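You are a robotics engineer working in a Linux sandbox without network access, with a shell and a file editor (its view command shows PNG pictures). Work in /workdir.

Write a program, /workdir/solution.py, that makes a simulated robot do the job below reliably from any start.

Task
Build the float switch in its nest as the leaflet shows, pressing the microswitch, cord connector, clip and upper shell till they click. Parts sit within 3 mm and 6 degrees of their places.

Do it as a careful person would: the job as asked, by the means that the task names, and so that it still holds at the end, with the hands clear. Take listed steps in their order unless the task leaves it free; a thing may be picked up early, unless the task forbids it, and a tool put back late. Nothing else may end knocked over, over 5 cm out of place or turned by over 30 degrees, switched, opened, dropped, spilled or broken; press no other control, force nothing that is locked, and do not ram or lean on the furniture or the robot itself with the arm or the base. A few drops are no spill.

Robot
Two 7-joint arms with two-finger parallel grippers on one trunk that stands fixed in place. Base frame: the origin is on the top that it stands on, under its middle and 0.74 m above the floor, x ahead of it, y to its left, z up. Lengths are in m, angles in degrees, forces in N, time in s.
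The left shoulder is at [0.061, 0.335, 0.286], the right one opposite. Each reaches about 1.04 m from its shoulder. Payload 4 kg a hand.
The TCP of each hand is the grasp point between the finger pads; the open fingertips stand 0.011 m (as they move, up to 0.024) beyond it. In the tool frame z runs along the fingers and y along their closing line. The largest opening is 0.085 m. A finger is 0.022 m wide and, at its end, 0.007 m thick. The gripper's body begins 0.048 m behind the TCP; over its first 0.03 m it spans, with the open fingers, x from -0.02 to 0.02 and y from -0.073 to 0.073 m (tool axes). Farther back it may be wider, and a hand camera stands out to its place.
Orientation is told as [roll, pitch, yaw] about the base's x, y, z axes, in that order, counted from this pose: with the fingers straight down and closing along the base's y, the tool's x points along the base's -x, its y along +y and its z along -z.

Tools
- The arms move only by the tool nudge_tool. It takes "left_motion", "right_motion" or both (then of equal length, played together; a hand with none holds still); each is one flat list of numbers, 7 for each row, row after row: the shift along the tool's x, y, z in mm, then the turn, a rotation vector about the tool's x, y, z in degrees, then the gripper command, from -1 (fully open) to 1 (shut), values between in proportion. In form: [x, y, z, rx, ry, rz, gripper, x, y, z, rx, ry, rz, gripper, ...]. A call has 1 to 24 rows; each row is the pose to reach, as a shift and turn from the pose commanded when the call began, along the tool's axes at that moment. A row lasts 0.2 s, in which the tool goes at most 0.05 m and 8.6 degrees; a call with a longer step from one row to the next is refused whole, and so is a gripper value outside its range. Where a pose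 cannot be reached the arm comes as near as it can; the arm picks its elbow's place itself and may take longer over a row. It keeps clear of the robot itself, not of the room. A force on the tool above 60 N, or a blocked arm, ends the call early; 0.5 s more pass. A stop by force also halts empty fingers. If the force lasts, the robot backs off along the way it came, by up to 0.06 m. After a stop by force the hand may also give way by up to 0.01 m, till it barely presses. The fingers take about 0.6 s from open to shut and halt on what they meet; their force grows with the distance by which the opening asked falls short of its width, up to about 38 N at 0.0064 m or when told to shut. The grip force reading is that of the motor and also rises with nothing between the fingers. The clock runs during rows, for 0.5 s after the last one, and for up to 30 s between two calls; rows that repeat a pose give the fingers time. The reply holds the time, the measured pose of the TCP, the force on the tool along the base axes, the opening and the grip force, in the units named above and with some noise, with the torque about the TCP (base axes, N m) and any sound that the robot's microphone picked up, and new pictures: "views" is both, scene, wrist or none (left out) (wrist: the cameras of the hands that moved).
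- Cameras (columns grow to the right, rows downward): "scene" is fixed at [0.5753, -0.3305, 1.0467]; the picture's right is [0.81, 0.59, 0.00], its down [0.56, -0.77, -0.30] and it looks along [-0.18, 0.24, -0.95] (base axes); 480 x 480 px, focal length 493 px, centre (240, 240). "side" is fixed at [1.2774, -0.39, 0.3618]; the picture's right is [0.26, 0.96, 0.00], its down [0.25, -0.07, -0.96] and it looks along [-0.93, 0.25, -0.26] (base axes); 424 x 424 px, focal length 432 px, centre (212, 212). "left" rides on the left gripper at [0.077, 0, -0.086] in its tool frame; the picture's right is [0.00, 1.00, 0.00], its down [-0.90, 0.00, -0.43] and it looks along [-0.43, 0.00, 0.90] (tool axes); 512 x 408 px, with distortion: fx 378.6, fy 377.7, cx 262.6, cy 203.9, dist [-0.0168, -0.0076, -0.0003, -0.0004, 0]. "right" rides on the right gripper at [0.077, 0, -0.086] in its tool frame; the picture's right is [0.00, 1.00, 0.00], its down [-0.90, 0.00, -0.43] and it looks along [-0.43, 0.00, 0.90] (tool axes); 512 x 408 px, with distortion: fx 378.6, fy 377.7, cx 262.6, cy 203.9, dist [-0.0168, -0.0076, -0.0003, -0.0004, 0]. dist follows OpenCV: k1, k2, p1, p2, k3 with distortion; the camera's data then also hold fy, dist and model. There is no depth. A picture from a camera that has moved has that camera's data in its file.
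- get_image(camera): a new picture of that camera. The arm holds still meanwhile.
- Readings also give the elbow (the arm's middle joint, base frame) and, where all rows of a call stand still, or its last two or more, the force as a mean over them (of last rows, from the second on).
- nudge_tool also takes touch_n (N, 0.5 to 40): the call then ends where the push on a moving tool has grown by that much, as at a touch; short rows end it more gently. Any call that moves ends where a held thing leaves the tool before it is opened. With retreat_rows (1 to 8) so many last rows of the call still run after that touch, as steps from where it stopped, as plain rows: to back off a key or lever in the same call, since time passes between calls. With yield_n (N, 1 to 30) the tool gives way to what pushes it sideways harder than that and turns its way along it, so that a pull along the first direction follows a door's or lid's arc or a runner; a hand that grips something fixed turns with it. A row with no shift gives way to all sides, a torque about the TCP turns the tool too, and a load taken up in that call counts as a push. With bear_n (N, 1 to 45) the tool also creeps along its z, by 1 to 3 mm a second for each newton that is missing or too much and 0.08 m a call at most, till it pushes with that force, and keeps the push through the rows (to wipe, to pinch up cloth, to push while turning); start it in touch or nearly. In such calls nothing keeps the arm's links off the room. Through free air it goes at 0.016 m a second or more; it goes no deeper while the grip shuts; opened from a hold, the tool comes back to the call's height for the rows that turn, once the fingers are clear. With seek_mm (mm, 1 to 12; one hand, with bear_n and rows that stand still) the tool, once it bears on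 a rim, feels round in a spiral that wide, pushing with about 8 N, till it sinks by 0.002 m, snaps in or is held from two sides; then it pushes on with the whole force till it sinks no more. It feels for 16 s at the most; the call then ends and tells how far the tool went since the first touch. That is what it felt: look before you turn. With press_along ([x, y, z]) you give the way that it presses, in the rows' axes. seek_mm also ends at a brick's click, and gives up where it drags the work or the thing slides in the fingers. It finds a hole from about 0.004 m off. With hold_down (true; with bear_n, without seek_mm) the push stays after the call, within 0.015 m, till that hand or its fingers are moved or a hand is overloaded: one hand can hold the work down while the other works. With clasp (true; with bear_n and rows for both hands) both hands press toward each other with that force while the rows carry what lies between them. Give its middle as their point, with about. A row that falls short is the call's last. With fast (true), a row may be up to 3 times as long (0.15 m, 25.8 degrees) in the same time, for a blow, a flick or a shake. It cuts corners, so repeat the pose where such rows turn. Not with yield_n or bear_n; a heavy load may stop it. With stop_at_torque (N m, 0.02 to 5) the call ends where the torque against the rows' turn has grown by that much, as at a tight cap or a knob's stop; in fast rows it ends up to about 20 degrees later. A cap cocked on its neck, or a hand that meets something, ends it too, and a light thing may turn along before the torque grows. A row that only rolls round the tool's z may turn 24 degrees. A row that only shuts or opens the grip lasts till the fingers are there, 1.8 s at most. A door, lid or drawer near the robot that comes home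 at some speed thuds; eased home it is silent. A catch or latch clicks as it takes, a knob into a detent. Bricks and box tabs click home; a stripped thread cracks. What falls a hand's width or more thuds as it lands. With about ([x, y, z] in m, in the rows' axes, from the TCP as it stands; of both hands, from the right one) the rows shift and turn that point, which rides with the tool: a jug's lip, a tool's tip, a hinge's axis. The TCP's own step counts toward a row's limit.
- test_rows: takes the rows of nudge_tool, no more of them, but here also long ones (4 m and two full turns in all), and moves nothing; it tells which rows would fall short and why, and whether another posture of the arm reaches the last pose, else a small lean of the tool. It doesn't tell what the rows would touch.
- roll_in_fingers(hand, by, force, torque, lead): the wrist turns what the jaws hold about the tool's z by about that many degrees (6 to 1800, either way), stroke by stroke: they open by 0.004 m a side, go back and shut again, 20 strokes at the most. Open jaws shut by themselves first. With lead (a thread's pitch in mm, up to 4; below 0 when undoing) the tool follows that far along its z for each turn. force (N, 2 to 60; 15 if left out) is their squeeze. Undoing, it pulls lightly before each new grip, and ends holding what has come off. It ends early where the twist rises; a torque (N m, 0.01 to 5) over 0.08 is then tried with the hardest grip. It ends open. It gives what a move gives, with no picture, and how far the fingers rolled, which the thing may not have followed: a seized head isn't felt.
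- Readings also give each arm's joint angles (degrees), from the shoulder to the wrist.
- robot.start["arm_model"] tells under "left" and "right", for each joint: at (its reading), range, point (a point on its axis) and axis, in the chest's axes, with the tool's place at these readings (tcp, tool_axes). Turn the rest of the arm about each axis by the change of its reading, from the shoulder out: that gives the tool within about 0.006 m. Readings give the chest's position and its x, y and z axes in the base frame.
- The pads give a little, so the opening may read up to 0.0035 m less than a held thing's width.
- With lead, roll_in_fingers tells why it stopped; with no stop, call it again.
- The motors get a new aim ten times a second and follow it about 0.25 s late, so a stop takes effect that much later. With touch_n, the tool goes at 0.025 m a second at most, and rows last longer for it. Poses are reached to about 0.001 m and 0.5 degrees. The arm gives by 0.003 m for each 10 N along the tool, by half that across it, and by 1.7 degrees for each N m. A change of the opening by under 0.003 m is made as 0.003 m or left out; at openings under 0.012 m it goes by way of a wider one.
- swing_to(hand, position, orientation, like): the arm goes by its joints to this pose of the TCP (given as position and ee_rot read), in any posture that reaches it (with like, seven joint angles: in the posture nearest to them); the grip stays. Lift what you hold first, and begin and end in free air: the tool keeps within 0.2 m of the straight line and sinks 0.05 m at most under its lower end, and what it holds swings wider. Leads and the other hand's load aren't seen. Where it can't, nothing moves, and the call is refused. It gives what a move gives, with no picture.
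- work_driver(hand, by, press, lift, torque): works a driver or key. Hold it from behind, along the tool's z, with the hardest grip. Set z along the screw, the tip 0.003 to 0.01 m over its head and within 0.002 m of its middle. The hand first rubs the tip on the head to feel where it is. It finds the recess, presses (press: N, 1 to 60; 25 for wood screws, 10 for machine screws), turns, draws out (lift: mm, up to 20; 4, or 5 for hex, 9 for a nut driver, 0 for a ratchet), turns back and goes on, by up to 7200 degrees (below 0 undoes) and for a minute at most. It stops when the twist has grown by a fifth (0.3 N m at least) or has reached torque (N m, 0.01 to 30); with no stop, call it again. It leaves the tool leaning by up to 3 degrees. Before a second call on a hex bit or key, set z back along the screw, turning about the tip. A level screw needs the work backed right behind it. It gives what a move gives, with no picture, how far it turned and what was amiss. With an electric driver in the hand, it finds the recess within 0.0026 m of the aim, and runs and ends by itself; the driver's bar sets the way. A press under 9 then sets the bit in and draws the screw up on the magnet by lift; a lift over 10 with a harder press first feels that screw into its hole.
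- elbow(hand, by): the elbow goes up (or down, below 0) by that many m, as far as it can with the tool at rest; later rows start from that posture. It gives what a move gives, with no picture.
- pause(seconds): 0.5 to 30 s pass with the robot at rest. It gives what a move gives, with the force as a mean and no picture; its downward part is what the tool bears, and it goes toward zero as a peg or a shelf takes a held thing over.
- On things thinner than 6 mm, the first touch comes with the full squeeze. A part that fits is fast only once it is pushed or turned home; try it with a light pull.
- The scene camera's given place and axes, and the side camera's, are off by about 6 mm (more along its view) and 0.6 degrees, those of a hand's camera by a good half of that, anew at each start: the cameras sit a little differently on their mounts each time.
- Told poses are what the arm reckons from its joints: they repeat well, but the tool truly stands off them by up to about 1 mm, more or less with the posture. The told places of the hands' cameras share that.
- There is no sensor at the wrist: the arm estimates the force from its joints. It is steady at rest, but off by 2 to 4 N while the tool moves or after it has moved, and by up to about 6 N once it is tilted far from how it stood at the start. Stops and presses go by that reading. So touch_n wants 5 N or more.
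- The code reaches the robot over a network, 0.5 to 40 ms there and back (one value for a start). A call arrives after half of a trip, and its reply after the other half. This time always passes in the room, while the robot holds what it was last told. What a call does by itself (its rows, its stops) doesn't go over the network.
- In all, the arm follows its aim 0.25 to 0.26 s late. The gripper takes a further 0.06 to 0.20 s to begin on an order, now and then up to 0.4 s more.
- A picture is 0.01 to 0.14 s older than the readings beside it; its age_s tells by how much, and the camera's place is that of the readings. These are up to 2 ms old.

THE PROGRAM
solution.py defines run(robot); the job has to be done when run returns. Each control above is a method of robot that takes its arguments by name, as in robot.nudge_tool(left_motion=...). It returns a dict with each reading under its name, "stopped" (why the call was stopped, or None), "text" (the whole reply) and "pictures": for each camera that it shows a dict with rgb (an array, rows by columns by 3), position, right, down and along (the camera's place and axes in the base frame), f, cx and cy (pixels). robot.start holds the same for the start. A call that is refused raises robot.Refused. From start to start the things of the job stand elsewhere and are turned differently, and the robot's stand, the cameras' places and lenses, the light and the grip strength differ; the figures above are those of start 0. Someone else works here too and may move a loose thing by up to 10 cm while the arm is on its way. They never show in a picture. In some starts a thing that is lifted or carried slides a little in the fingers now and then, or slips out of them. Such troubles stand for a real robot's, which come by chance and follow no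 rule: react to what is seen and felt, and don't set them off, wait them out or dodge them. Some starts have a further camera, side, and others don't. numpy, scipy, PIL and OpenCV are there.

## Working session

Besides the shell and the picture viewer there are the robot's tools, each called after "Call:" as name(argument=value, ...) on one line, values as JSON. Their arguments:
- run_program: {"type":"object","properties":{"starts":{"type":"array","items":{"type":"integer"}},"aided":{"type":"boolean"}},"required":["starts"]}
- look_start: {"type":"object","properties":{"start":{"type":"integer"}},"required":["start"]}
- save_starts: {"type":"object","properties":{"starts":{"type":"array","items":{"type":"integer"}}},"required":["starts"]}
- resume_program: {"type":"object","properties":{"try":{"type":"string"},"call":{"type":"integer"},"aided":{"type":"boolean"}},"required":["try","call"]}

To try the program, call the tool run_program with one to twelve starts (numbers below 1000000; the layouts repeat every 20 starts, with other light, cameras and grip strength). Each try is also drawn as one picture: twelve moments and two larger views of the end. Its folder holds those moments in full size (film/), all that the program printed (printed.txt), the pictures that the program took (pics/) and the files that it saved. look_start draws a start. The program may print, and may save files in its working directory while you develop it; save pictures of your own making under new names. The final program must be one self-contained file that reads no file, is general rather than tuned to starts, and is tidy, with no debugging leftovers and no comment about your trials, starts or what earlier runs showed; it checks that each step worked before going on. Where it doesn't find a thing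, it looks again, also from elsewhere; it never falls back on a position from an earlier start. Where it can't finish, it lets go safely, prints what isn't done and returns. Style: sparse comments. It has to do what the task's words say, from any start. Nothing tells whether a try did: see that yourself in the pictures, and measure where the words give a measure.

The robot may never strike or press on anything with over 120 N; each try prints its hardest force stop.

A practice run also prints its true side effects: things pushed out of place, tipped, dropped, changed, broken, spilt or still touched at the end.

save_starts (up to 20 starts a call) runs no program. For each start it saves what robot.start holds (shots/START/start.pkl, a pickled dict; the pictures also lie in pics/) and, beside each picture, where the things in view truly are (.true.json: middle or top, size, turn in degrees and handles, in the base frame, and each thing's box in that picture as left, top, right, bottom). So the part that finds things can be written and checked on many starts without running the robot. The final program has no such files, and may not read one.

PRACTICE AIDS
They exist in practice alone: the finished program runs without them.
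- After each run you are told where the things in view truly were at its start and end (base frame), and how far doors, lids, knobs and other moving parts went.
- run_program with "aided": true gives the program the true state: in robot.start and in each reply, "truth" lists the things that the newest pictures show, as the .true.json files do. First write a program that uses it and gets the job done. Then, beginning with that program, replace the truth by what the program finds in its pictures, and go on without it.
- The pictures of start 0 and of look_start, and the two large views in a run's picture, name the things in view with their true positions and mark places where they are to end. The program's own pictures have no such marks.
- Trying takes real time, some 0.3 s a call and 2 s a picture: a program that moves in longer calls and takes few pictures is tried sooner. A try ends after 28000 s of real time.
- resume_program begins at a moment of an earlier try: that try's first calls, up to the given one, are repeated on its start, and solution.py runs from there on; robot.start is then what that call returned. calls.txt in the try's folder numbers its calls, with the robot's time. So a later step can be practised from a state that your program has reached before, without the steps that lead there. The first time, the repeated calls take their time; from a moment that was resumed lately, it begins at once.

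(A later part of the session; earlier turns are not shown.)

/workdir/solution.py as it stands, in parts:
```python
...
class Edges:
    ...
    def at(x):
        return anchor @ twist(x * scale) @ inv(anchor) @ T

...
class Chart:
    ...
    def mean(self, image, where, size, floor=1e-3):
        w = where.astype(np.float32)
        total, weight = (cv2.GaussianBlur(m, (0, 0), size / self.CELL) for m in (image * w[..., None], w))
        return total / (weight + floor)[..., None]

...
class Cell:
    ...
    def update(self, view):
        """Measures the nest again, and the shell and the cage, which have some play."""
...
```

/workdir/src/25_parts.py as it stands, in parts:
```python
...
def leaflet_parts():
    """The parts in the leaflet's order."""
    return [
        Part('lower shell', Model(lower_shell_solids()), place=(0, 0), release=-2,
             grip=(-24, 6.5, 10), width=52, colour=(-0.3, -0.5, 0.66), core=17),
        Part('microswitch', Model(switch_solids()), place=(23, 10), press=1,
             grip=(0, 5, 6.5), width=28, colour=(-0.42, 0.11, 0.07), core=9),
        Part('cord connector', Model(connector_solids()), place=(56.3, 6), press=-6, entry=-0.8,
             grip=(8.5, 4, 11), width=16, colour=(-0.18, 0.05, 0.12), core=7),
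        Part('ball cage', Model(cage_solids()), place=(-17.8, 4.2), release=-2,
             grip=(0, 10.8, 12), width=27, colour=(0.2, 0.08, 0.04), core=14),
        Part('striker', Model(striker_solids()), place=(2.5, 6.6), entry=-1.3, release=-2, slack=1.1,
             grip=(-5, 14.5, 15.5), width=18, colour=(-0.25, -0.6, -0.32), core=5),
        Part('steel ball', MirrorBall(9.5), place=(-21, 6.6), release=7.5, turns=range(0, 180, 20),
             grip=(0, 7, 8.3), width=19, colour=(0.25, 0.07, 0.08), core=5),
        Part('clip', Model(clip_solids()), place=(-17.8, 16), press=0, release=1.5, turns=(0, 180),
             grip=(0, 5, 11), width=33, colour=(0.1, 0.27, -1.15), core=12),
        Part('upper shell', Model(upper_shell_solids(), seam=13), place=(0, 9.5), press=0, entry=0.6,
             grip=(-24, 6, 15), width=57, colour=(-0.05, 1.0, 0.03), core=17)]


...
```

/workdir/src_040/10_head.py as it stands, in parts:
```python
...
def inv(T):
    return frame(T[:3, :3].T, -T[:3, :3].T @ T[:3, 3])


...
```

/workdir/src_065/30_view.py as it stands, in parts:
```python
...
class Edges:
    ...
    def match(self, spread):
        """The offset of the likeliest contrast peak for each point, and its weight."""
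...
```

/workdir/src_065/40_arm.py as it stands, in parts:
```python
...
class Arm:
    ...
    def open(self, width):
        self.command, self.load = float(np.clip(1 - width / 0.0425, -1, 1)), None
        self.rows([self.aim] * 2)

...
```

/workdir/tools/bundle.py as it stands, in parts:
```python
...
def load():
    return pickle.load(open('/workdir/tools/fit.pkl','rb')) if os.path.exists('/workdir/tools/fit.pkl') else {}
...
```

```bash
cd /workdir; cat > tools/tline.py <<'E'
import pickle,numpy as np,sys,glob
s,log=pickle.load(open(glob.glob('/workdir/runs/%s*'%sys.argv[1])[0]+'/log.pkl','rb'))
last=None
for i,(k,a,o) in enumerate(log):
    t={t['name']:t for t in o.get('truth') or []}
    if t and i>=int(sys.argv[2]):
        row=' '.join('%s %d/%d/%d%s'%(n[-5:],*np.round(np.array(t[n]['centre'])*1000),'^%d'%t[n]['tilt'] if t[n]['tilt'] and 'ball' not in n[-4:] else '') for n in ('lower shell','ball cage','striker','steel ball','cage clip','upper shell') if n in t)
        if row!=last: print(i+1,k,row,o.get('left_contact_force'),o.get('right_contact_force'))
        last=row
E
python3 tools/tline.py 080 195 | cut -c1-200;  sed -n '/===== upper/,$p' runs/080_start183/notes.txt | cut -c1-190
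```

```text
196 get_image shell 502/-51/17  cage 485/-51/20 riker 504/-51/25  ball 482/-51/25  clip 485/-50/73 shell 639/64/14 None None
197 nudge_tool shell 502/-51/17  cage 485/-51/20 riker 504/-51/25  ball 482/-51/25  clip 485/-51/46 shell 639/64/14 [-2.5, 0.5, 0.1] [-1.1, -0.2, -1.6]
199 nudge_tool shell 502/-51/17  cage 485/-51/20 riker 504/-51/25  ball 482/-51/25  clip 485/-51/45 shell 639/64/14 [-1.2, 0.4, 0.7] [-1.0, -0.2, -1.6]
200 nudge_tool shell 502/-51/17  cage 485/-51/20 riker 504/-51/25  ball 482/-51/25  clip 485/-50/33 shell 639/64/14 [-1.0, -0.5, 2.3] [-1.2, 0.0, -1.6]
207 nudge_tool shell 502/-51/16  cage 485/-50/20 riker 504/-51/25  ball 482/-51/24  clip 484/-50/33 shell 639/64/14 [0.9, 0.1, 6.7] [-1.3, 0.1, -1.6]
208 nudge_tool shell 502/-51/16  cage 485/-51/20 riker 504/-51/25  ball 482/-51/24  clip 484/-51/33 shell 639/64/14 [-0.5, 0.3, 14.2] [-1.2, -0.2, -1.5]
209 nudge_tool shell 502/-51/17  cage 484/-50/20 riker 504/-51/25  ball 482/-51/25  clip 484/-50/32 shell 639/64/14 [-1.6, 1.1, 17.0] [-1.1, -0.2, -1.6]
210 nudge_tool shell 502/-50/17  cage 484/-50/20 riker 503/-50/25  ball 482/-51/25  clip 484/-50/32 shell 639/64/14 [-1.1, 1.0, -1.5] [-1.1, -0.2, -1.6]
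223 nudge_tool shell 502/-50/17  cage 484/-50/20 riker 503/-50/25  ball 482/-51/25  clip 484/-50/32 shell 638/64/78 [0.0, 0.2, -0.9] [-1.0, -0.1, -1.7]
225 swing_to shell 502/-50/17  cage 484/-50/20 riker 503/-50/25  ball 482/-51/25  clip 484/-50/32 shell 502/-50/87 [0.7, 0.3, -1.2] [-1.1, 0.1, -1.5]
227 nudge_tool shell 502/-50/17  cage 484/-50/20 riker 503/-50/25  ball 482/-51/25  clip 484/-50/32 shell 503/-50/59 [-1.9, 0.7, 0.0] [-1.1, -0.1, -1.5]
229 nudge_tool shell 502/-50/17  cage 484/-50/20 riker 503/-50/25  ball 482/-51/25  clip 484/-50/32 shell 503/-50/58^1 [-2.3, -0.1, -1.0] [-1.1, 0.1, -1.5]
232 nudge_tool shell 502/-50/17  cage 484/-50/20 riker 503/-51/25  ball 482/-51/25  clip 484/-50/32 shell 504/-50/47^3 [-1.7, 1.3, 1.3] [-1.2, -0.1, -1.6]
234 nudge_tool shell 502/-50/17  cage 484/-50/20 riker 503/-51/25  ball 482/-51/25  clip 484/-50/32 shell 504/-51/61^3 [-2.2, -0.2, -2.4] [-0.9, -0.1, -1.6]
236 nudge_tool shell 502/-50/17  cage 484/-50/20 riker 503/-51/25  ball 482/-51/25  clip 484/-50/32 shell 504/-51/59^1 [-0.5, 0.1, -1.1] [-0.9, 0.0, -1.7]
239 nudge_tool shell 503/-50/17  cage 486/-51/20 riker 508/-51/25  ball 485/-51/24  clip 486/-51/32 shell 503/-50/35^1 [-1.6, 0.6, -0.5] [-1.0, 0.0, -1.4]
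240 nudge_tool shell 503/-50/16  cage 486/-51/20 riker 508/-51/25  ball 485/-51/24  clip 486/-51/32 shell 503/-51/34 [-2.2, 2.0, 3.4] [-1.1, -0.2, -1.3]
242 nudge_tool shell 503/-50/17  cage 486/-51/20 riker 508/-51/25  ball 486/-51/24  clip 486/-51/32 shell 503/-51/34 [-0.1, -0.2, 2.0] [-1.1, 0.0, -1.7]
247 nudge_tool shell 503/-50/17  cage 486/-51/20 riker 508/-51/25  ball 485/-51/24  clip 486/-51/32 shell 503/-50/34 [0.0, -0.3, 0.5] [-1.0, -0.1, -1.9]
248 nudge_tool shell 503/-50/16  cage 486/-51/20 riker 508/-51/25  ball 485/-51/24  clip 486/-51/32 shell 502/-50/33 [0.9, 0.7, 15.5] [-1.0, 0.0, -1.8]
250 nudge_tool shell 502/-50/16  cage 486/-51/20 riker 508/-51/25  ball 485/-51/24  clip 486/-51/32 shell 502/-50/33 [1.6, 0.3, 22.6] [-1.1, -0.2, -1.8]
252 nudge_tool shell 502/-50/16  cage 485/-51/20 riker 507/-51/25  ball 485/-51/24  clip 485/-51/31 shell 502/-50/33^1 [2.8, 0.0, 30.3] [-1.1, 0.1, -1.7]
253 nudge_tool shell 502/-50/16  cage 485/-51/20 riker 507/-51/25  ball 484/-51/24  clip 485/-51/31 shell 502/-50/32 [2.1, 0.1, 33.7] [-0.9, -0.2, -1.6]
254 nudge_tool shell 502/-50/17  cage 485/-51/20 riker 507/-51/25  ball 485/-51/24  clip 485/-51/32 shell 502/-50/32 [-2.2, 0.4, -2.7] [-1.0, -0.2, -1.7]
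===== upper shell 333.0 212
recognise upper shell 0.91 (639.6 65.3 0.2 | -0.0 0.0 90.6) colour 0.074
grasp (0, 0) True left width 0.057 lie None
track (639.2 64.6 0.2 | -0.0 0.0 90.9) 0.937
track (639.1 65.2 0.1 | -0.0 0.0 90.7) 0.843
gripped (639.1 64.9 0.6 | 0.0 -0.5 90.9) 0.805 width 0.057 in hand (-0.1 0.0 -0.1 | 0.2 -0.4 0.1)
in hand (0.6 -0.1 -1.8 | 0.0 0.0 -0.3) kept 0.586 free 0.83 px 2.07 0.057
SLID (0.6 -0.1 -1.8 | 0.0 0.0 -0.3) kept 0.586 free 0.83 px 2.07 TRUE c(135.3 113.0 70.5) yaw 91 tilt 0 z [0.064, 0.092]
in hand (0.4 -0.1 0.6 | 0.0 -1.3 -0.3) kept 0.591 free 0.749 px 1.161 0.057
nest moved (0.1 0.0 0.8 | -0.0 0.0 -0.1) 0.70 / lower shell (-0.0 -0.2 0.0 | -0.0 -0.0 0.0) 0.27 / ball cage (0.5 -0.1 0.0 | -0.0 0.0 -0.4) 0.12
hover error (0.1 -0.3 53.8 | 0.0 -0.2 0.2)
in hand (-0.6 -0.0 0.8 | -0.0 -0.9 -0.1) kept 0.514 free 0.818 px 1.439 0.057
SLID (-0.6 -0.0 0.8 | -0.0 -0.9 -0.1) kept 0.514 free 0.818 px 1.439 TRUE c(-0.5 -0.3 50.7) yaw -0 tilt 0 z [0.044, 0.073]
nest moved (-0.0 0.1 -0.3 | -0.0 0.0 -0.1) 0.63 / lower shell (-0.0 -0.1 -0.0 | -0.0 -0.0 -0.0) 0.35 / ball cage (0.4 -0.1 0.0 | 0.0 0.0 -0.4) 0.00
hover error (0.5 0.4 26.7 | 0.0 -1.1 0.2)
in hand (0.0 0.0 -0.0 | 0.0 0.1 -0.0) kept 0.82 free 0.823 px 0.143 0.057
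nest moved (-0.1 0.1 0.1 | 0.0 0.0 0.0) 0.65 / lower shell (0.0 -0.1 -0.0 | 0.0 -0.0 -0.1) 0.31 / ball cage (0.4 -0.1 0.0 | 0.0 0.0 -0.4) 0.00
hover error (0.6 -0.0 25.6 | 0.1 0.0 0.2)
   [nudge_tool t=368.3] stopped in row 15 (left hand): the force on the tool changed by as much as was asked; the commanded pose now lies on the row's line, as far along as the tool got
in hand (-0.3 0.1 -0.7 | 0.0 2.4 0.1) kept 0.608 free 0.862 px 1.346 0.057
SLID (-0.3 0.1 -0.7 | 0.0 2.4 0.1) kept 0.608 free 0.862 px 1.346 TRUE c(0.6 -0.4 38.9) yaw -0 tilt 3 z [0.03, 0.065]
down (0.5 -0.4 14.9 | 0.1 2.4 0.3) [-1.7  1.3  1.3] proud 17.024
in hand (0.1 -0.1 0.1 | 0.0 -0.3 -0.2) kept 0.758 free 0.775 px 0.333 0.057
nest moved (0.0 -0.2 0.1 | -0.0 0.0 -0.0) 0.67 / lower shell (0.0 -0.2 -0.0 | -0.0 -0.0 0.0) 0.30 / ball cage (0.4 -0.1 0.0 | 0.0 0.0 -0.4) 0.00
hover error (0.2 -0.5 28.5 | 0.1 2.4 0.3)
in hand (0.1 -0.1 0.1 | 0.0 -0.5 -0.3) kept 0.738 free 0.774 px 0.457 0.057
nest moved (-0.1 0.3 0.0 | -0.0 0.0 -0.0) 0.65 / lower shell (-0.0 0.0 -0.0 | -0.0 -0.0 -0.0) 0.37 / ball cage (0.1 -0.1 -0.0 | 0.0 -0.0 -0.4) 0.28
hover error (1.1 -0.6 26.3 | -0.0 0.1 -0.2)
in hand (-0.1 -0.0 0.2 | -0.0 0.1 0.0) kept 0.881 free 0.896 px 0.257 0.057
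down (0.4 -0.6 0.9 | 0.0 -0.2 -0.1) [-2.2  2.   3.4] proud 1.049
nest moved (-0.3 -0.1 -0.2 | 0.0 0.0 0.0) 0.67 / lower shell (0.2 -0.1 -0.0 | 0.0 0.0 -0.1) 0.00 / ball cage (0.4 -0.1 0.0 | 0.0 0.0 -0.4) 0.00
built upper shell (0.5 -0.4 1.1 | -0.1 -1.0 -0.1) 0.819 TRUE c(-0.1 -1.4 26.1) yaw -0 tilt 0 z [0.019, 0.048]
   [nudge_tool t=390.5] stopped in row 12 (left hand): the force on the tool changed by as much as was asked; the commanded pose now lies on the row's line, as far along as the tool got
press touch (-0.0 -0.9 -0.7 | 0.2 -0.1 0.0) [ 0.  -0.3  0.5]
push 0.01 [ 0.9  0.7 15.5] (0.3 -0.5 -0.4 | 0.6 -0.5 0.0)
push 0.013 [ 1.3  0.  18.4] (0.8 -0.5 -0.1 | 0.7 -0.5 0.0)
push 0.016 [ 1.6  0.3 22.6] (1.0 -0.5 0.0 | 0.9 -0.7 0.0)
push 0.019 [ 1.4  0.5 26.9] (1.2 -0.5 0.1 | 1.0 -0.8 0.0)
push 0.022 [ 2.8  0.  30.3] (1.5 -0.2 0.0 | 1.1 -1.0 -0.0)
   [nudge_tool t=397.7] heard: snap
push 0.025 [ 2.1  0.1 33.7] (1.3 -0.1 0.9 | 1.2 -1.0 0.0)
ALL DONE
END sim time 405.5 calls 257 real 181
```

```bash
cd /workdir; cat > tools/x_probe.py <<'E'
import numpy as np
from scipy.spatial.transform import Rotation
class P:
    """Moves in the nest's axes (mm) from the commanded pose at the resume."""
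    def __init__(s,robot):
        s.r=robot; o=robot.start; s.side=min(('left','right'),key=lambda k:o[k+'_position'][2]); s.st={}
        s.see(robot.get_image(camera='scene')); s.see(robot.get_image(camera=s.side))
        R=Rotation.from_euler('xyz',o[s.side+'_ee_rot'],degrees=True).as_matrix()@np.diag([-1,1,-1])
        s.N=Rotation.from_euler('z',s.st['lower shell']['yaw'],degrees=True).as_matrix()
        s.M=R.T@s.N; s.at=np.zeros(3); s.grip=1; s.p0=np.array(o[s.side+'_position']); s.c0=np.array(s.st['lower shell']['centre'])
    def see(s,o): s.st.update({t['name']:t for t in o.get('truth') or []})
    def go(s,p,pace=1.0,**k):
        p=np.array(p,float); n=max(1,int(np.ceil(np.linalg.norm(p-s.at)/pace)))
        pts=list(np.linspace(s.at,p,n+1)[1:])+[p]
        for i in range(0,len(pts),24):
            rows=[float(x) for q in pts[i:i+24] for x in (*s.M@(q-s.at),0,0,0,s.grip)]
            s.o=s.r.nudge_tool(**{s.side+'_motion':rows},**k); s.at=pts[i:i+24][-1]; s.see(s.o)
            if s.o['stopped']:
                s.at=np.r_[s.at[:2],(np.array(s.o[s.side+'_position'])-s.p0)[2]*1000]; return False
        return True
    def tell(s,tag):
        rel=lambda n: s.N.T@(np.array(s.st[n]['centre'])-s.c0)*1000
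        print(tag,(s.N.T@(np.array(s.o[s.side+'_position'])-s.p0)*1000).round(1),'Fz',s.o[s.side+'_contact_force'][2],*['%s %.0f/%.0f'%(n[-5:],*rel(n)[:2]) for n in ('lower shell','ball cage','striker','steel ball','upper shell') if n in s.st],'z %.0f'%(s.st['upper shell']['centre'][2]*1000),'tilt',s.st['upper shell']['tilt'],flush=True)
def probe(robot,offsets):
    x=P(robot); down=(x.st['upper shell']['centre'][2]-0.0345)*1000
    for dx,dy in offsets:
        x.go((dx-0.6,dy,0),5); ok=x.go((dx-0.6,dy,-down),touch_n=7); x.tell('%4.1f %4.1f %s'%(dx,dy,ok))
        if x.st['upper shell']['tilt']>2: break
        x.go((dx-0.6,dy,0),3)
E
cat tools/x_probe.py > solution.py; echo "def run(robot): probe(robot,[(-0.4,0),(-0.8,0),(-1.2,0),(-1.6,0),(-2,0),(-2.4,0),(0,0),(0.3,0),(0.6,0),(0.9,0),(1.2,0)])" >> solution.py; sed -n '225,236p' runs/077_start183/calls.txt; sed -n '/===== upper/,$p' runs/077_start183/notes.txt | grep -E "hover|SLID|down"
```

```text
225 352.4 s get_image
226 357.4 s swing_to
227 357.5 s get_image
228 360.3 s nudge_tool
229 360.4 s get_image
230 362.2 s nudge_tool
231 362.3 s get_image
232 364.1 s nudge_tool
233 369.4 s nudge_tool
234 370.7 s nudge_tool
235 370.8 s get_image
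236 372.5 s nudge_tool
SLID (0.6 -0.1 -1.6 | 0.0 0.0 -0.3) kept 0.591 free 0.844 px 1.899 TRUE c(135.1 112.8 71.4) yaw 90 tilt 0 z [0.065, 0.093]
hover error (0.0 0.3 55.0 | -0.1 -0.1 0.3)
SLID (-0.5 -0.0 0.7 | -0.0 -0.7 -0.0) kept 0.575 free 0.828 px 1.392 TRUE c(-1.4 -0.4 49.8) yaw -0 tilt 1 z [0.043, 0.073]
hover error (-0.1 0.0 25.7 | -0.1 -0.8 -0.1)
hover error (0.5 -0.3 25.4 | 0.1 -0.3 -0.2)
down (0.5 -0.3 0.6 | -0.1 -0.0 -0.1) [-1.8  1.3  4.8] proud 0.695
```

Call:
resume_program(try="077_start183", call=232, aided=true)

```text
start 183: the program ran to its end; ended at 417 s after 23 calls; force stops 0; side effects: fs upper is still touched; picture: runs/081_start183/film.png
truly, at the start (base frame, m): lower shell middle [0.366, -0.175, 0.009], turned -130.0 degrees; ball cage middle [0.321, -0.013, 0.008], turned -74.0 degrees; striker middle [0.319, 0.103, 0.01], turned -34.0 degrees; steel ball middle [0.739, 0.13, 0.01], turned -36.0 degrees; microswitch middle [0.38, -0.06, 0.005], turned 35.0 degrees; cord connector middle [0.524, -0.183, 0.008], turned 55.0 degrees; cage clip middle [0.537, 0.112, 0.008], turned 80.0 degrees; upper shell middle [0.639, 0.064, 0.014], turned 91.0 degrees; leaflet middle [0.592, 0.299, 0.133], turned -4.0 degrees
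truly, at the end (base frame, m): lower shell middle [0.502, -0.05, 0.017], turned 0.0 degrees; ball cage middle [0.484, -0.05, 0.02], turned 0.0 degrees; striker middle [0.504, -0.05, 0.025], turned 0.0 degrees; microswitch middle [0.525, -0.05, 0.023], turned 0.0 degrees; cord connector middle [0.56, -0.05, 0.022], turned 1.0 degrees; cage clip middle [0.484, -0.05, 0.032], turned 0.0 degrees; upper shell middle [0.5, -0.051, 0.038], turned 0.0 degrees; leaflet middle [0.592, 0.299, 0.133], turned -4.0 degrees
-0.4  0.0 True [ -1.3   0.2 -23.5] Fz 1.4 shell 0/0  cage -18/0 riker 3/-1 shell 0/0 z 35 tilt 1
-0.8  0.0 True [ -1.3   0.1 -23.3] Fz -0.6 shell 0/0  cage -18/0 riker 3/-1 shell 0/0 z 35 tilt 1
-1.2  0.0 True [ -1.8   0.3 -23.6] Fz -0.3 shell 0/0  cage -18/0 riker 2/-1 shell -1/0 z 34 tilt 1
-1.6  0.0 True [ -1.4   0.4 -23.2] Fz -0.5 shell 0/0  cage -18/0 riker 2/0 shell -1/0 z 35 tilt 1
-2.0  0.0 False [ -2.4  -0.2 -19.8] Fz 0.3 shell 0/0  cage -18/0 riker 2/0 shell -2/-1 z 39 tilt 2
-2.4  0.0 False [ -2.9  -0.3 -21.8] Fz 3.5 shell 0/0  cage -18/0 riker 2/0 shell -2/-1 z 38 tilt 3
```

```bash
cd /workdir; cat tools/x_probe.py > solution.py; echo "def run(robot): probe(robot,[(-0.6,0),(-0.3,0),(0,0),(0.3,0),(0.6,0),(0.9,0),(1.2,0),(1.5,0)])" >> solution.py; cat > tools/hov.py <<'E'
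import sys,glob,pickle
# the call after which the upper shell hovers, just before its first descent
for r in sys.argv[1:]:
    d=glob.glob('/workdir/runs/%s*'%r)[0]; s,log=pickle.load(open(d+'/log.pkl','rb'))
    first=[int(l.split()[-1]) for l in open(d+'/notes.txt') if l.startswith('===== upper')][-1]
    print(d,[i for i,(k,a,o) in enumerate(log) if i>first and a.get('touch_n')==7][1:3])
E
python3 tools/hov.py 077 070_start173 070_start180 070_start182 070_start175 064_start161 064_start167 064_start169
```

```text
/workdir/runs/077_start183 [232, 233]
/workdir/runs/070_start173 [227, 228]
/workdir/runs/070_start180 [245, 246]
/workdir/runs/070_start182 [257, 264]
/workdir/runs/070_start175 [344, 345]
/workdir/runs/064_start161 [242, 243]
/workdir/runs/064_start167 [296, 303]
/workdir/runs/064_start169 [313, 314]
```

Call:
resume_program(try="077_start183", call=232, aided=true)

```text
start 183: the program ran to its end; ended at 439 s after 34 calls; force stops 0; side effects: fs upper is still touched; picture: runs/082_start183/film.png
truly, at the start (base frame, m): lower shell middle [0.366, -0.175, 0.009], turned -130.0 degrees; ball cage middle [0.321, -0.013, 0.008], turned -74.0 degrees; striker middle [0.319, 0.103, 0.01], turned -34.0 degrees; steel ball middle [0.739, 0.13, 0.01], turned -36.0 degrees; microswitch middle [0.38, -0.06, 0.005], turned 35.0 degrees; cord connector middle [0.524, -0.183, 0.008], turned 55.0 degrees; cage clip middle [0.537, 0.112, 0.008], turned 80.0 degrees; upper shell middle [0.639, 0.064, 0.014], turned 91.0 degrees; leaflet middle [0.592, 0.299, 0.133], turned -4.0 degrees
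truly, at the end (base frame, m): lower shell middle [0.503, -0.05, 0.017], turned 0.0 degrees; ball cage middle [0.486, -0.05, 0.02], turned 0.0 degrees; microswitch middle [0.525, -0.05, 0.023], turned 0.0 degrees; cord connector middle [0.561, -0.05, 0.022], turned 1.0 degrees; cage clip middle [0.486, -0.05, 0.032], turned 0.0 degrees; upper shell middle [0.504, -0.05, 0.058], turned 0.0 degrees; leaflet middle [0.592, 0.299, 0.133], turned -4.0 degrees
-0.6  0.0 True [ -1.5   0.1 -23.6] Fz -0.6 shell 0/0  cage -18/0 shell 0/0 z 35 tilt 1
-0.3  0.0 True [ -1.1   0.2 -23.3] Fz 0.3 shell 0/0  cage -18/0 shell 0/0 z 35 tilt 1
 0.0  0.0 True [ -0.5   0.4 -23.4] Fz 0.2 shell 1/0  cage -16/-1 shell 0/0 z 35 tilt 1
 0.3  0.0 True [ -0.2   0.7 -23.5] Fz -0.6 shell 1/0  cage -16/0 shell 1/0 z 35 tilt 1
 0.6  0.0 True [ -0.1   0.2 -23.5] Fz 1.2 shell 1/0  cage -16/0 shell 1/0 z 34 tilt 1
 0.9  0.0 True [ -0.1   0.2 -22.8] Fz 0.0 shell 1/0  cage -16/-1 shell 1/-1 z 35 tilt 1
 1.2  0.0 True [  0.2   0.1 -23.6] Fz -0.2 shell 1/0  cage -16/0 shell 1/0 z 35 tilt 1
 1.5  0.0 True [  0.3   0.4 -23.6] Fz 0.6 shell 1/0  cage -16/0 shell 1/0 z 34 tilt 1
```

```bash
cd /workdir; cat tools/x_probe.py > solution.py; echo "def run(robot): probe(robot,[(-0.6,0),(-1,0),(-1.4,0),(-0.3,0),(0,0),(0.3,0),(0.6,0),(-1.8,0),(-2.2,0)])" >> solution.py
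```

```text
(no output)
```

Call:
resume_program(try="070_start182", call=257, aided=true)

```text
start 182: the program ran to its end; ended at 403 s after 4 calls; force stops 0; side effects: fs upper is still touched; picture: runs/083_start182/film.png
truly, at the start (base frame, m): lower shell middle [0.35, -0.112, 0.009], turned -92.0 degrees; ball cage middle [0.387, 0.141, 0.008], turned -87.0 degrees; striker middle [0.209, 0.006, 0.01], turned -44.0 degrees; steel ball middle [0.564, 0.045, 0.01], turned -83.0 degrees; microswitch middle [0.273, -0.054, 0.005], turned 0.0 degrees; cord connector middle [0.524, 0.041, 0.008], turned -58.0 degrees; cage clip middle [0.723, 0.064, 0.008], turned -30.0 degrees; upper shell middle [0.7, -0.053, 0.014], turned 21.0 degrees; leaflet middle [0.498, 0.31, 0.133], turned -5.0 degrees
truly, at the end (base frame, m): lower shell middle [0.502, -0.05, 0.017], turned 1.0 degrees; ball cage middle [0.484, -0.05, 0.02], turned 0.0 degrees; striker middle [0.506, -0.05, 0.025], turned 0.0 degrees; steel ball middle [0.481, -0.05, 0.024], turned -83.0 degrees; microswitch middle [0.525, -0.05, 0.023], turned 1.0 degrees; cord connector middle [0.56, -0.049, 0.022], turned 0.0 degrees; cage clip middle [0.484, -0.05, 0.032], turned 0.0 degrees; upper shell middle [0.502, -0.051, 0.037], turned 1.0 degrees; leaflet middle [0.498, 0.31, 0.133], turned -5.0 degrees
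-0.6  0.0 False [ -1.5  -0.4 -21. ] Fz 4.1 shell 0/0  cage -18/0 riker 4/-0  ball -21/0 shell -0/-1 z 37 tilt 3
```

Call:
resume_program(try="064_start169", call=313, aided=true)

```text
start 169: the program ran to its end; ended at 591 s after 4 calls; force stops 0; side effects: fs upper is still touched; picture: runs/084_start169/film.png
truly, at the start (base frame, m): lower shell middle [0.504, -0.241, 0.009], turned 126.0 degrees; ball cage middle [0.555, 0.078, 0.008], turned -6.0 degrees; striker middle [0.375, -0.085, 0.01], turned -69.0 degrees; steel ball middle [0.677, 0.06, 0.01], turned 129.0 degrees; microswitch middle [0.31, -0.132, 0.005], turned 109.0 degrees; cord connector middle [0.44, 0.091, 0.008], turned -137.0 degrees; cage clip middle [0.348, 0.07, 0.008], turned -179.0 degrees; upper shell middle [0.745, -0.131, 0.014], turned -144.0 degrees; leaflet middle [0.419, 0.281, 0.133], turned -3.0 degrees
truly, at the end (base frame, m): lower shell middle [0.502, -0.05, 0.016], turned 0.0 degrees; ball cage middle [0.485, -0.05, 0.02], turned 0.0 degrees; striker middle [0.507, -0.049, 0.025], turned 0.0 degrees; steel ball middle [0.481, -0.05, 0.024], turned 109.0 degrees; microswitch middle [0.525, -0.05, 0.023], turned 0.0 degrees; cord connector middle [0.56, -0.05, 0.022], turned 0.0 degrees; cage clip middle [0.485, -0.05, 0.032], turned -180.0 degrees; upper shell middle [0.502, -0.049, 0.037], turned 1.0 degrees; leaflet middle [0.419, 0.281, 0.133], turned -3.0 degrees
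-0.6  0.0 True [ -1.4  -0.4 -21.2] Fz 3.0 shell 0/0  cage -17/0 riker 5/1  ball -21/0 shell 0/1 z 37 tilt 4
```

Call:
resume_program(try="070_start173", call=227, aided=true)

```text
start 173: the program ran to its end; ended at 414 s after 25 calls; force stops 0; side effects: fs upper is still touched; picture: runs/085_start173/film.png
truly, at the start (base frame, m): lower shell middle [0.205, -0.054, 0.009], turned 39.0 degrees; ball cage middle [0.423, -0.169, 0.008], turned 173.0 degrees; striker middle [0.498, 0.039, 0.01], turned 77.0 degrees; steel ball middle [0.535, -0.177, 0.01], turned 5.0 degrees; microswitch middle [0.43, 0.089, 0.005], turned 129.0 degrees; cord connector middle [0.308, -0.059, 0.008], turned 164.0 degrees; cage clip middle [0.623, 0.032, 0.008], turned -50.0 degrees; upper shell middle [0.322, -0.212, 0.014], turned 157.0 degrees; leaflet middle [0.468, 0.313, 0.133], turned 8.0 degrees
truly, at the end (base frame, m): lower shell middle [0.453, -0.05, 0.016], turned 0.0 degrees; ball cage middle [0.436, -0.05, 0.02], turned 0.0 degrees; striker middle [0.455, -0.05, 0.025], turned 1.0 degrees; steel ball middle [0.438, -0.05, 0.024], turned 8.0 degrees; microswitch middle [0.475, -0.05, 0.023], turned 0.0 degrees; cord connector middle [0.511, -0.05, 0.022], turned 0.0 degrees; cage clip middle [0.436, -0.05, 0.032], turned 0.0 degrees; upper shell middle [0.45, -0.05, 0.037], turned 0.0 degrees; leaflet middle [0.468, 0.313, 0.133], turned 8.0 degrees
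-0.6  0.0 True [ -1.1   0.4 -22.7] Fz 0.7 shell 0/0  cage -18/0 riker 4/0  ball -22/0 shell -1/0 z 34 tilt 0
-1.0  0.0 True [ -1.3   0.5 -23.2] Fz 1.7 shell 0/0  cage -18/0 riker 4/0  ball -22/0 shell -1/0 z 34 tilt 0
-1.4  0.0 True [ -1.5   0.6 -22.4] Fz 2.4 shell 0/0  cage -18/0 riker 2/0  ball -22/0 shell -1/0 z 34 tilt 0
-0.3  0.0 True [ -0.6   0.3 -22.5] Fz 1.8 shell 0/0  cage -18/0 riker 2/0  ball -15/1 shell 0/-1 z 34 tilt 0
 0.0  0.0 True [ -0.4   0.6 -22.8] Fz 1.0 shell 0/0  cage -18/0 riker 2/0  ball -15/0 shell 0/0 z 34 tilt 0
 0.3  0.0 True [ -0.1   0.7 -22.9] Fz 1.1 shell 1/0  cage -16/0 riker 3/0  ball -15/1 shell 1/0 z 34 tilt 0
 0.6  0.0 True [  0.1   0.5 -23.2] Fz 0.7 shell 1/0  cage -16/0 riker 3/0  ball -15/0 shell 1/0 z 34 tilt 0
-1.8  0.0 True [ -2.2   1.2 -21.5] Fz 4.1 shell 1/0  cage -16/0 riker 3/0  ball -14/0 shell -2/0 z 37 tilt 4
```

```bash
cd /workdir; cat > tools/x_rep.py <<'E'
import numpy as np
from scipy.spatial.transform import Rotation
def run(robot):
    o=robot.start; side=min(('left','right'),key=lambda k:o[k+'_position'][2])
    rot=lambda o: Rotation.from_euler('xyz',o[side+'_ee_rot'],degrees=True)
    R=rot(o).as_matrix()@np.diag([-1,1,-1]); p0=np.array(o[side+'_position']); r0=rot(o)
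    at=np.zeros(4)
    def go(p,pace,**k):
        nonlocal at
        p=np.array(p,float); n=max(1,int(np.ceil(np.linalg.norm((p-at)[:3])/pace)))
        pts=list(np.linspace(at,p,n+1)[1:])+[p]
        Rz=Rotation.from_euler('z',at[3],degrees=True).as_matrix()@R
        rows=[float(x) for q in pts for x in (*Rz.T@(q-at)[:3],*Rz.T@[0,0,(q-at)[3]],1)]
        o=robot.nudge_tool(**{side+'_motion':rows},**k); at=p
        return np.r_[(np.array(o[side+'_position'])-p0)*1000,(rot(o)*r0.inv()).as_rotvec(degrees=True)[2]]
    rng=np.random.default_rng(1); np.set_printoptions(precision=2,suppress=True)
    E=[[],[]]
    for i in range(24):
        g=np.r_[rng.normal(0,0.7,2),0,rng.normal(0,0.3)]
        go(np.r_[rng.normal(0,1,2),40,0],5)
        h=go(g+[0,0,24,0],5,touch_n=9)-g-[0,0,24,0]
        a=go(g+[0,0,16,0],1,touch_n=7)-g-[0,0,16,0]
        fix=-a*[1,1,0,1]*(i%2)
        if i%2: go(g+fix+[0,0,14,0],1,touch_n=7)
        b=go(g+fix+[0,0,10,0],1,touch_n=7)-g-[0,0,10,0]
        c=go(g+fix+[0,0,4,0],1,touch_n=7)-g-[0,0,4,0]
        E[i%2].append([h,a,b,c])
    for e in E:
        e=np.array(e); print('mean\n',e.mean(0),'\nsd\n',e.std(0)); print('corr a,b',[round(np.corrcoef(e[:,1,k],e[:,2,k])[0,1],2) for k in range(4)])
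E
cp tools/x_rep.py solution.py
```

```text
(no output)
```

Call:
resume_program(try="070_start173", call=227, aided=false)

```text
start 173: the program ran to its end; ended at 599 s after 132 calls; force stops 0; side effects: fs upper is still touched; picture: runs/086_start173/film.png
truly, at the start (base frame, m): lower shell middle [0.205, -0.054, 0.009], turned 39.0 degrees; ball cage middle [0.423, -0.169, 0.008], turned 173.0 degrees; striker middle [0.498, 0.039, 0.01], turned 77.0 degrees; steel ball middle [0.535, -0.177, 0.01], turned 5.0 degrees; microswitch middle [0.43, 0.089, 0.005], turned 129.0 degrees; cord connector middle [0.308, -0.059, 0.008], turned 164.0 degrees; cage clip middle [0.623, 0.032, 0.008], turned -50.0 degrees; upper shell middle [0.322, -0.212, 0.014], turned 157.0 degrees; leaflet middle [0.468, 0.313, 0.133], turned 8.0 degrees
truly, at the end (base frame, m): lower shell middle [0.452, -0.05, 0.017], turned 0.0 degrees; ball cage middle [0.434, -0.05, 0.02], turned 1.0 degrees; microswitch middle [0.475, -0.05, 0.023], turned 0.0 degrees; cord connector middle [0.51, -0.05, 0.022], turned 0.0 degrees; cage clip middle [0.434, -0.05, 0.032], turned 1.0 degrees; upper shell middle [0.452, -0.051, 0.061], turned 1.0 degrees; leaflet middle [0.468, 0.313, 0.133], turned 8.0 degrees
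mean
 [[-0.8   1.62 -0.55  0.09]
 [-0.45  1.7  -0.5   0.09]
 [-0.57  1.7  -0.47  0.09]
 [-0.61  1.71 -0.52  0.09]] 
sd
 [[0.4  0.83 0.22 0.16]
 [0.37 0.68 0.26 0.16]
 [0.31 0.69 0.29 0.16]
 [0.31 0.64 0.35 0.16]]
corr a,b [np.float64(0.76), np.float64(0.98), np.float64(0.18), np.float64(1.0)]
mean
 [[-0.68  1.55 -0.5  -0.01]
 [-0.39  1.64 -0.43 -0.02]
 [-0.24 -0.06 -0.49  0.12]
 [-0.13 -0.02 -0.54  0.11]] 
sd
 [[0.3  0.84 0.22 0.13]
 [0.35 0.61 0.24 0.12]
 [0.23 0.29 0.23 0.15]
 [0.25 0.29 0.18 0.14]]
corr a,b [np.float64(-0.54), np.float64(0.14), np.float64(-0.16), np.float64(-0.24)]
```

```bash
cd /workdir; python3 - <<'E'
import glob,re,numpy as np,collections
D=collections.defaultdict(list)
for f in glob.glob('runs/0[3-7][0-9]_*/notes.txt'):
    if f[5:8] not in('043','046','056','064','070','041','040'): continue
    part='';prev=''
    for l in open(f):
        if l.startswith('====='): part=l[6:].rsplit(' ',2)[0]
        m=re.match(r'down \((\S+) (\S+) (\S+) \| (\S+) (\S+) (\S+)\)',l)
        if m and not prev.startswith('SLID'): D[part].append([float(x) for x in m.groups()])
        prev=l
np.set_printoptions(precision=2,suppress=True,linewidth=150)
for k,v in D.items(): v=np.array(v); print(k,len(v),'\n  mean',v.mean(0),'\n  sd',v.std(0),'\n  |y|>.5',(abs(v[:,1])>0.5).mean().round(2),'|x|>.5',(abs(v[:,0])>0.5).mean().round(2))
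E
```

```text
lower shell 84 
  mean [ 0.18 -0.06  0.12  0.02 -0.01 -0.02] 
  sd [0.22 0.24 0.25 0.1  0.1  0.13] 
  |y|>.5 0.01 |x|>.5 0.06
microswitch 96 
  mean [ 0.23 -0.06  1.79 -0.01  0.02 -0.01] 
  sd [0.43 0.28 1.76 0.12 0.11 0.15] 
  |y|>.5 0.04 |x|>.5 0.16
cord connector 82 
  mean [0.18 0.11 1.55 0.02 0.06 0.  ] 
  sd [0.31 0.29 0.81 0.11 0.11 0.14] 
  |y|>.5 0.06 |x|>.5 0.1
ball cage 82 
  mean [ 0.23 -0.03  0.07  0.02 -0.02  0.01] 
  sd [0.29 0.34 0.28 0.09 0.11 0.14] 
  |y|>.5 0.16 |x|>.5 0.13
striker 96 
  mean [-0.09 -0.03  1.93 -0.01  0.01  0.  ] 
  sd [0.5  0.27 4.42 0.09 0.12 0.14] 
  |y|>.5 0.03 |x|>.5 0.19
steel ball 72 
  mean [-0.02 -0.02  7.44 -0.02  0.02 -0.03] 
  sd [0.22 0.26 0.24 0.11 0.1  0.15] 
  |y|>.5 0.04 |x|>.5 0.01
clip 84 
  mean [ 0.14 -0.02  1.51  0.01 -0.04  0.  ] 
  sd [0.3  0.25 1.22 0.11 0.12 0.16] 
  |y|>.5 0.04 |x|>.5 0.08
upper shell 95 
  mean [ 0.48  0.13  3.82 -0.02 -0.15  0.01] 
  sd [0.36 0.35 4.77 0.1  0.19 0.13] 
  |y|>.5 0.11 |x|>.5 0.41
```

```bash
cd /workdir; sed -i "s/press=0, entry=0.6,/press=0, entry=-0.7,/" src/25_parts.py; grep -n "entry=" src/25_parts.py; cp -r src src_087; python3 tools/build.py
```

```text
77:    def __init__(self, name, model, place, grip, width, colour, core, press=None, entry=0, release=-0.5, slack=2.4,
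125:        Part('cord connector', Model(connector_solids()), place=(56.3, 6), press=-6, entry=-0.8,
129:        Part('striker', Model(striker_solids()), place=(2.5, 6.6), entry=-1.3, release=-2, slack=1.1,
135:        Part('upper shell', Model(upper_shell_solids(), seam=13), place=(0, 9.5), press=0, entry=-0.7,
1995 lines
```

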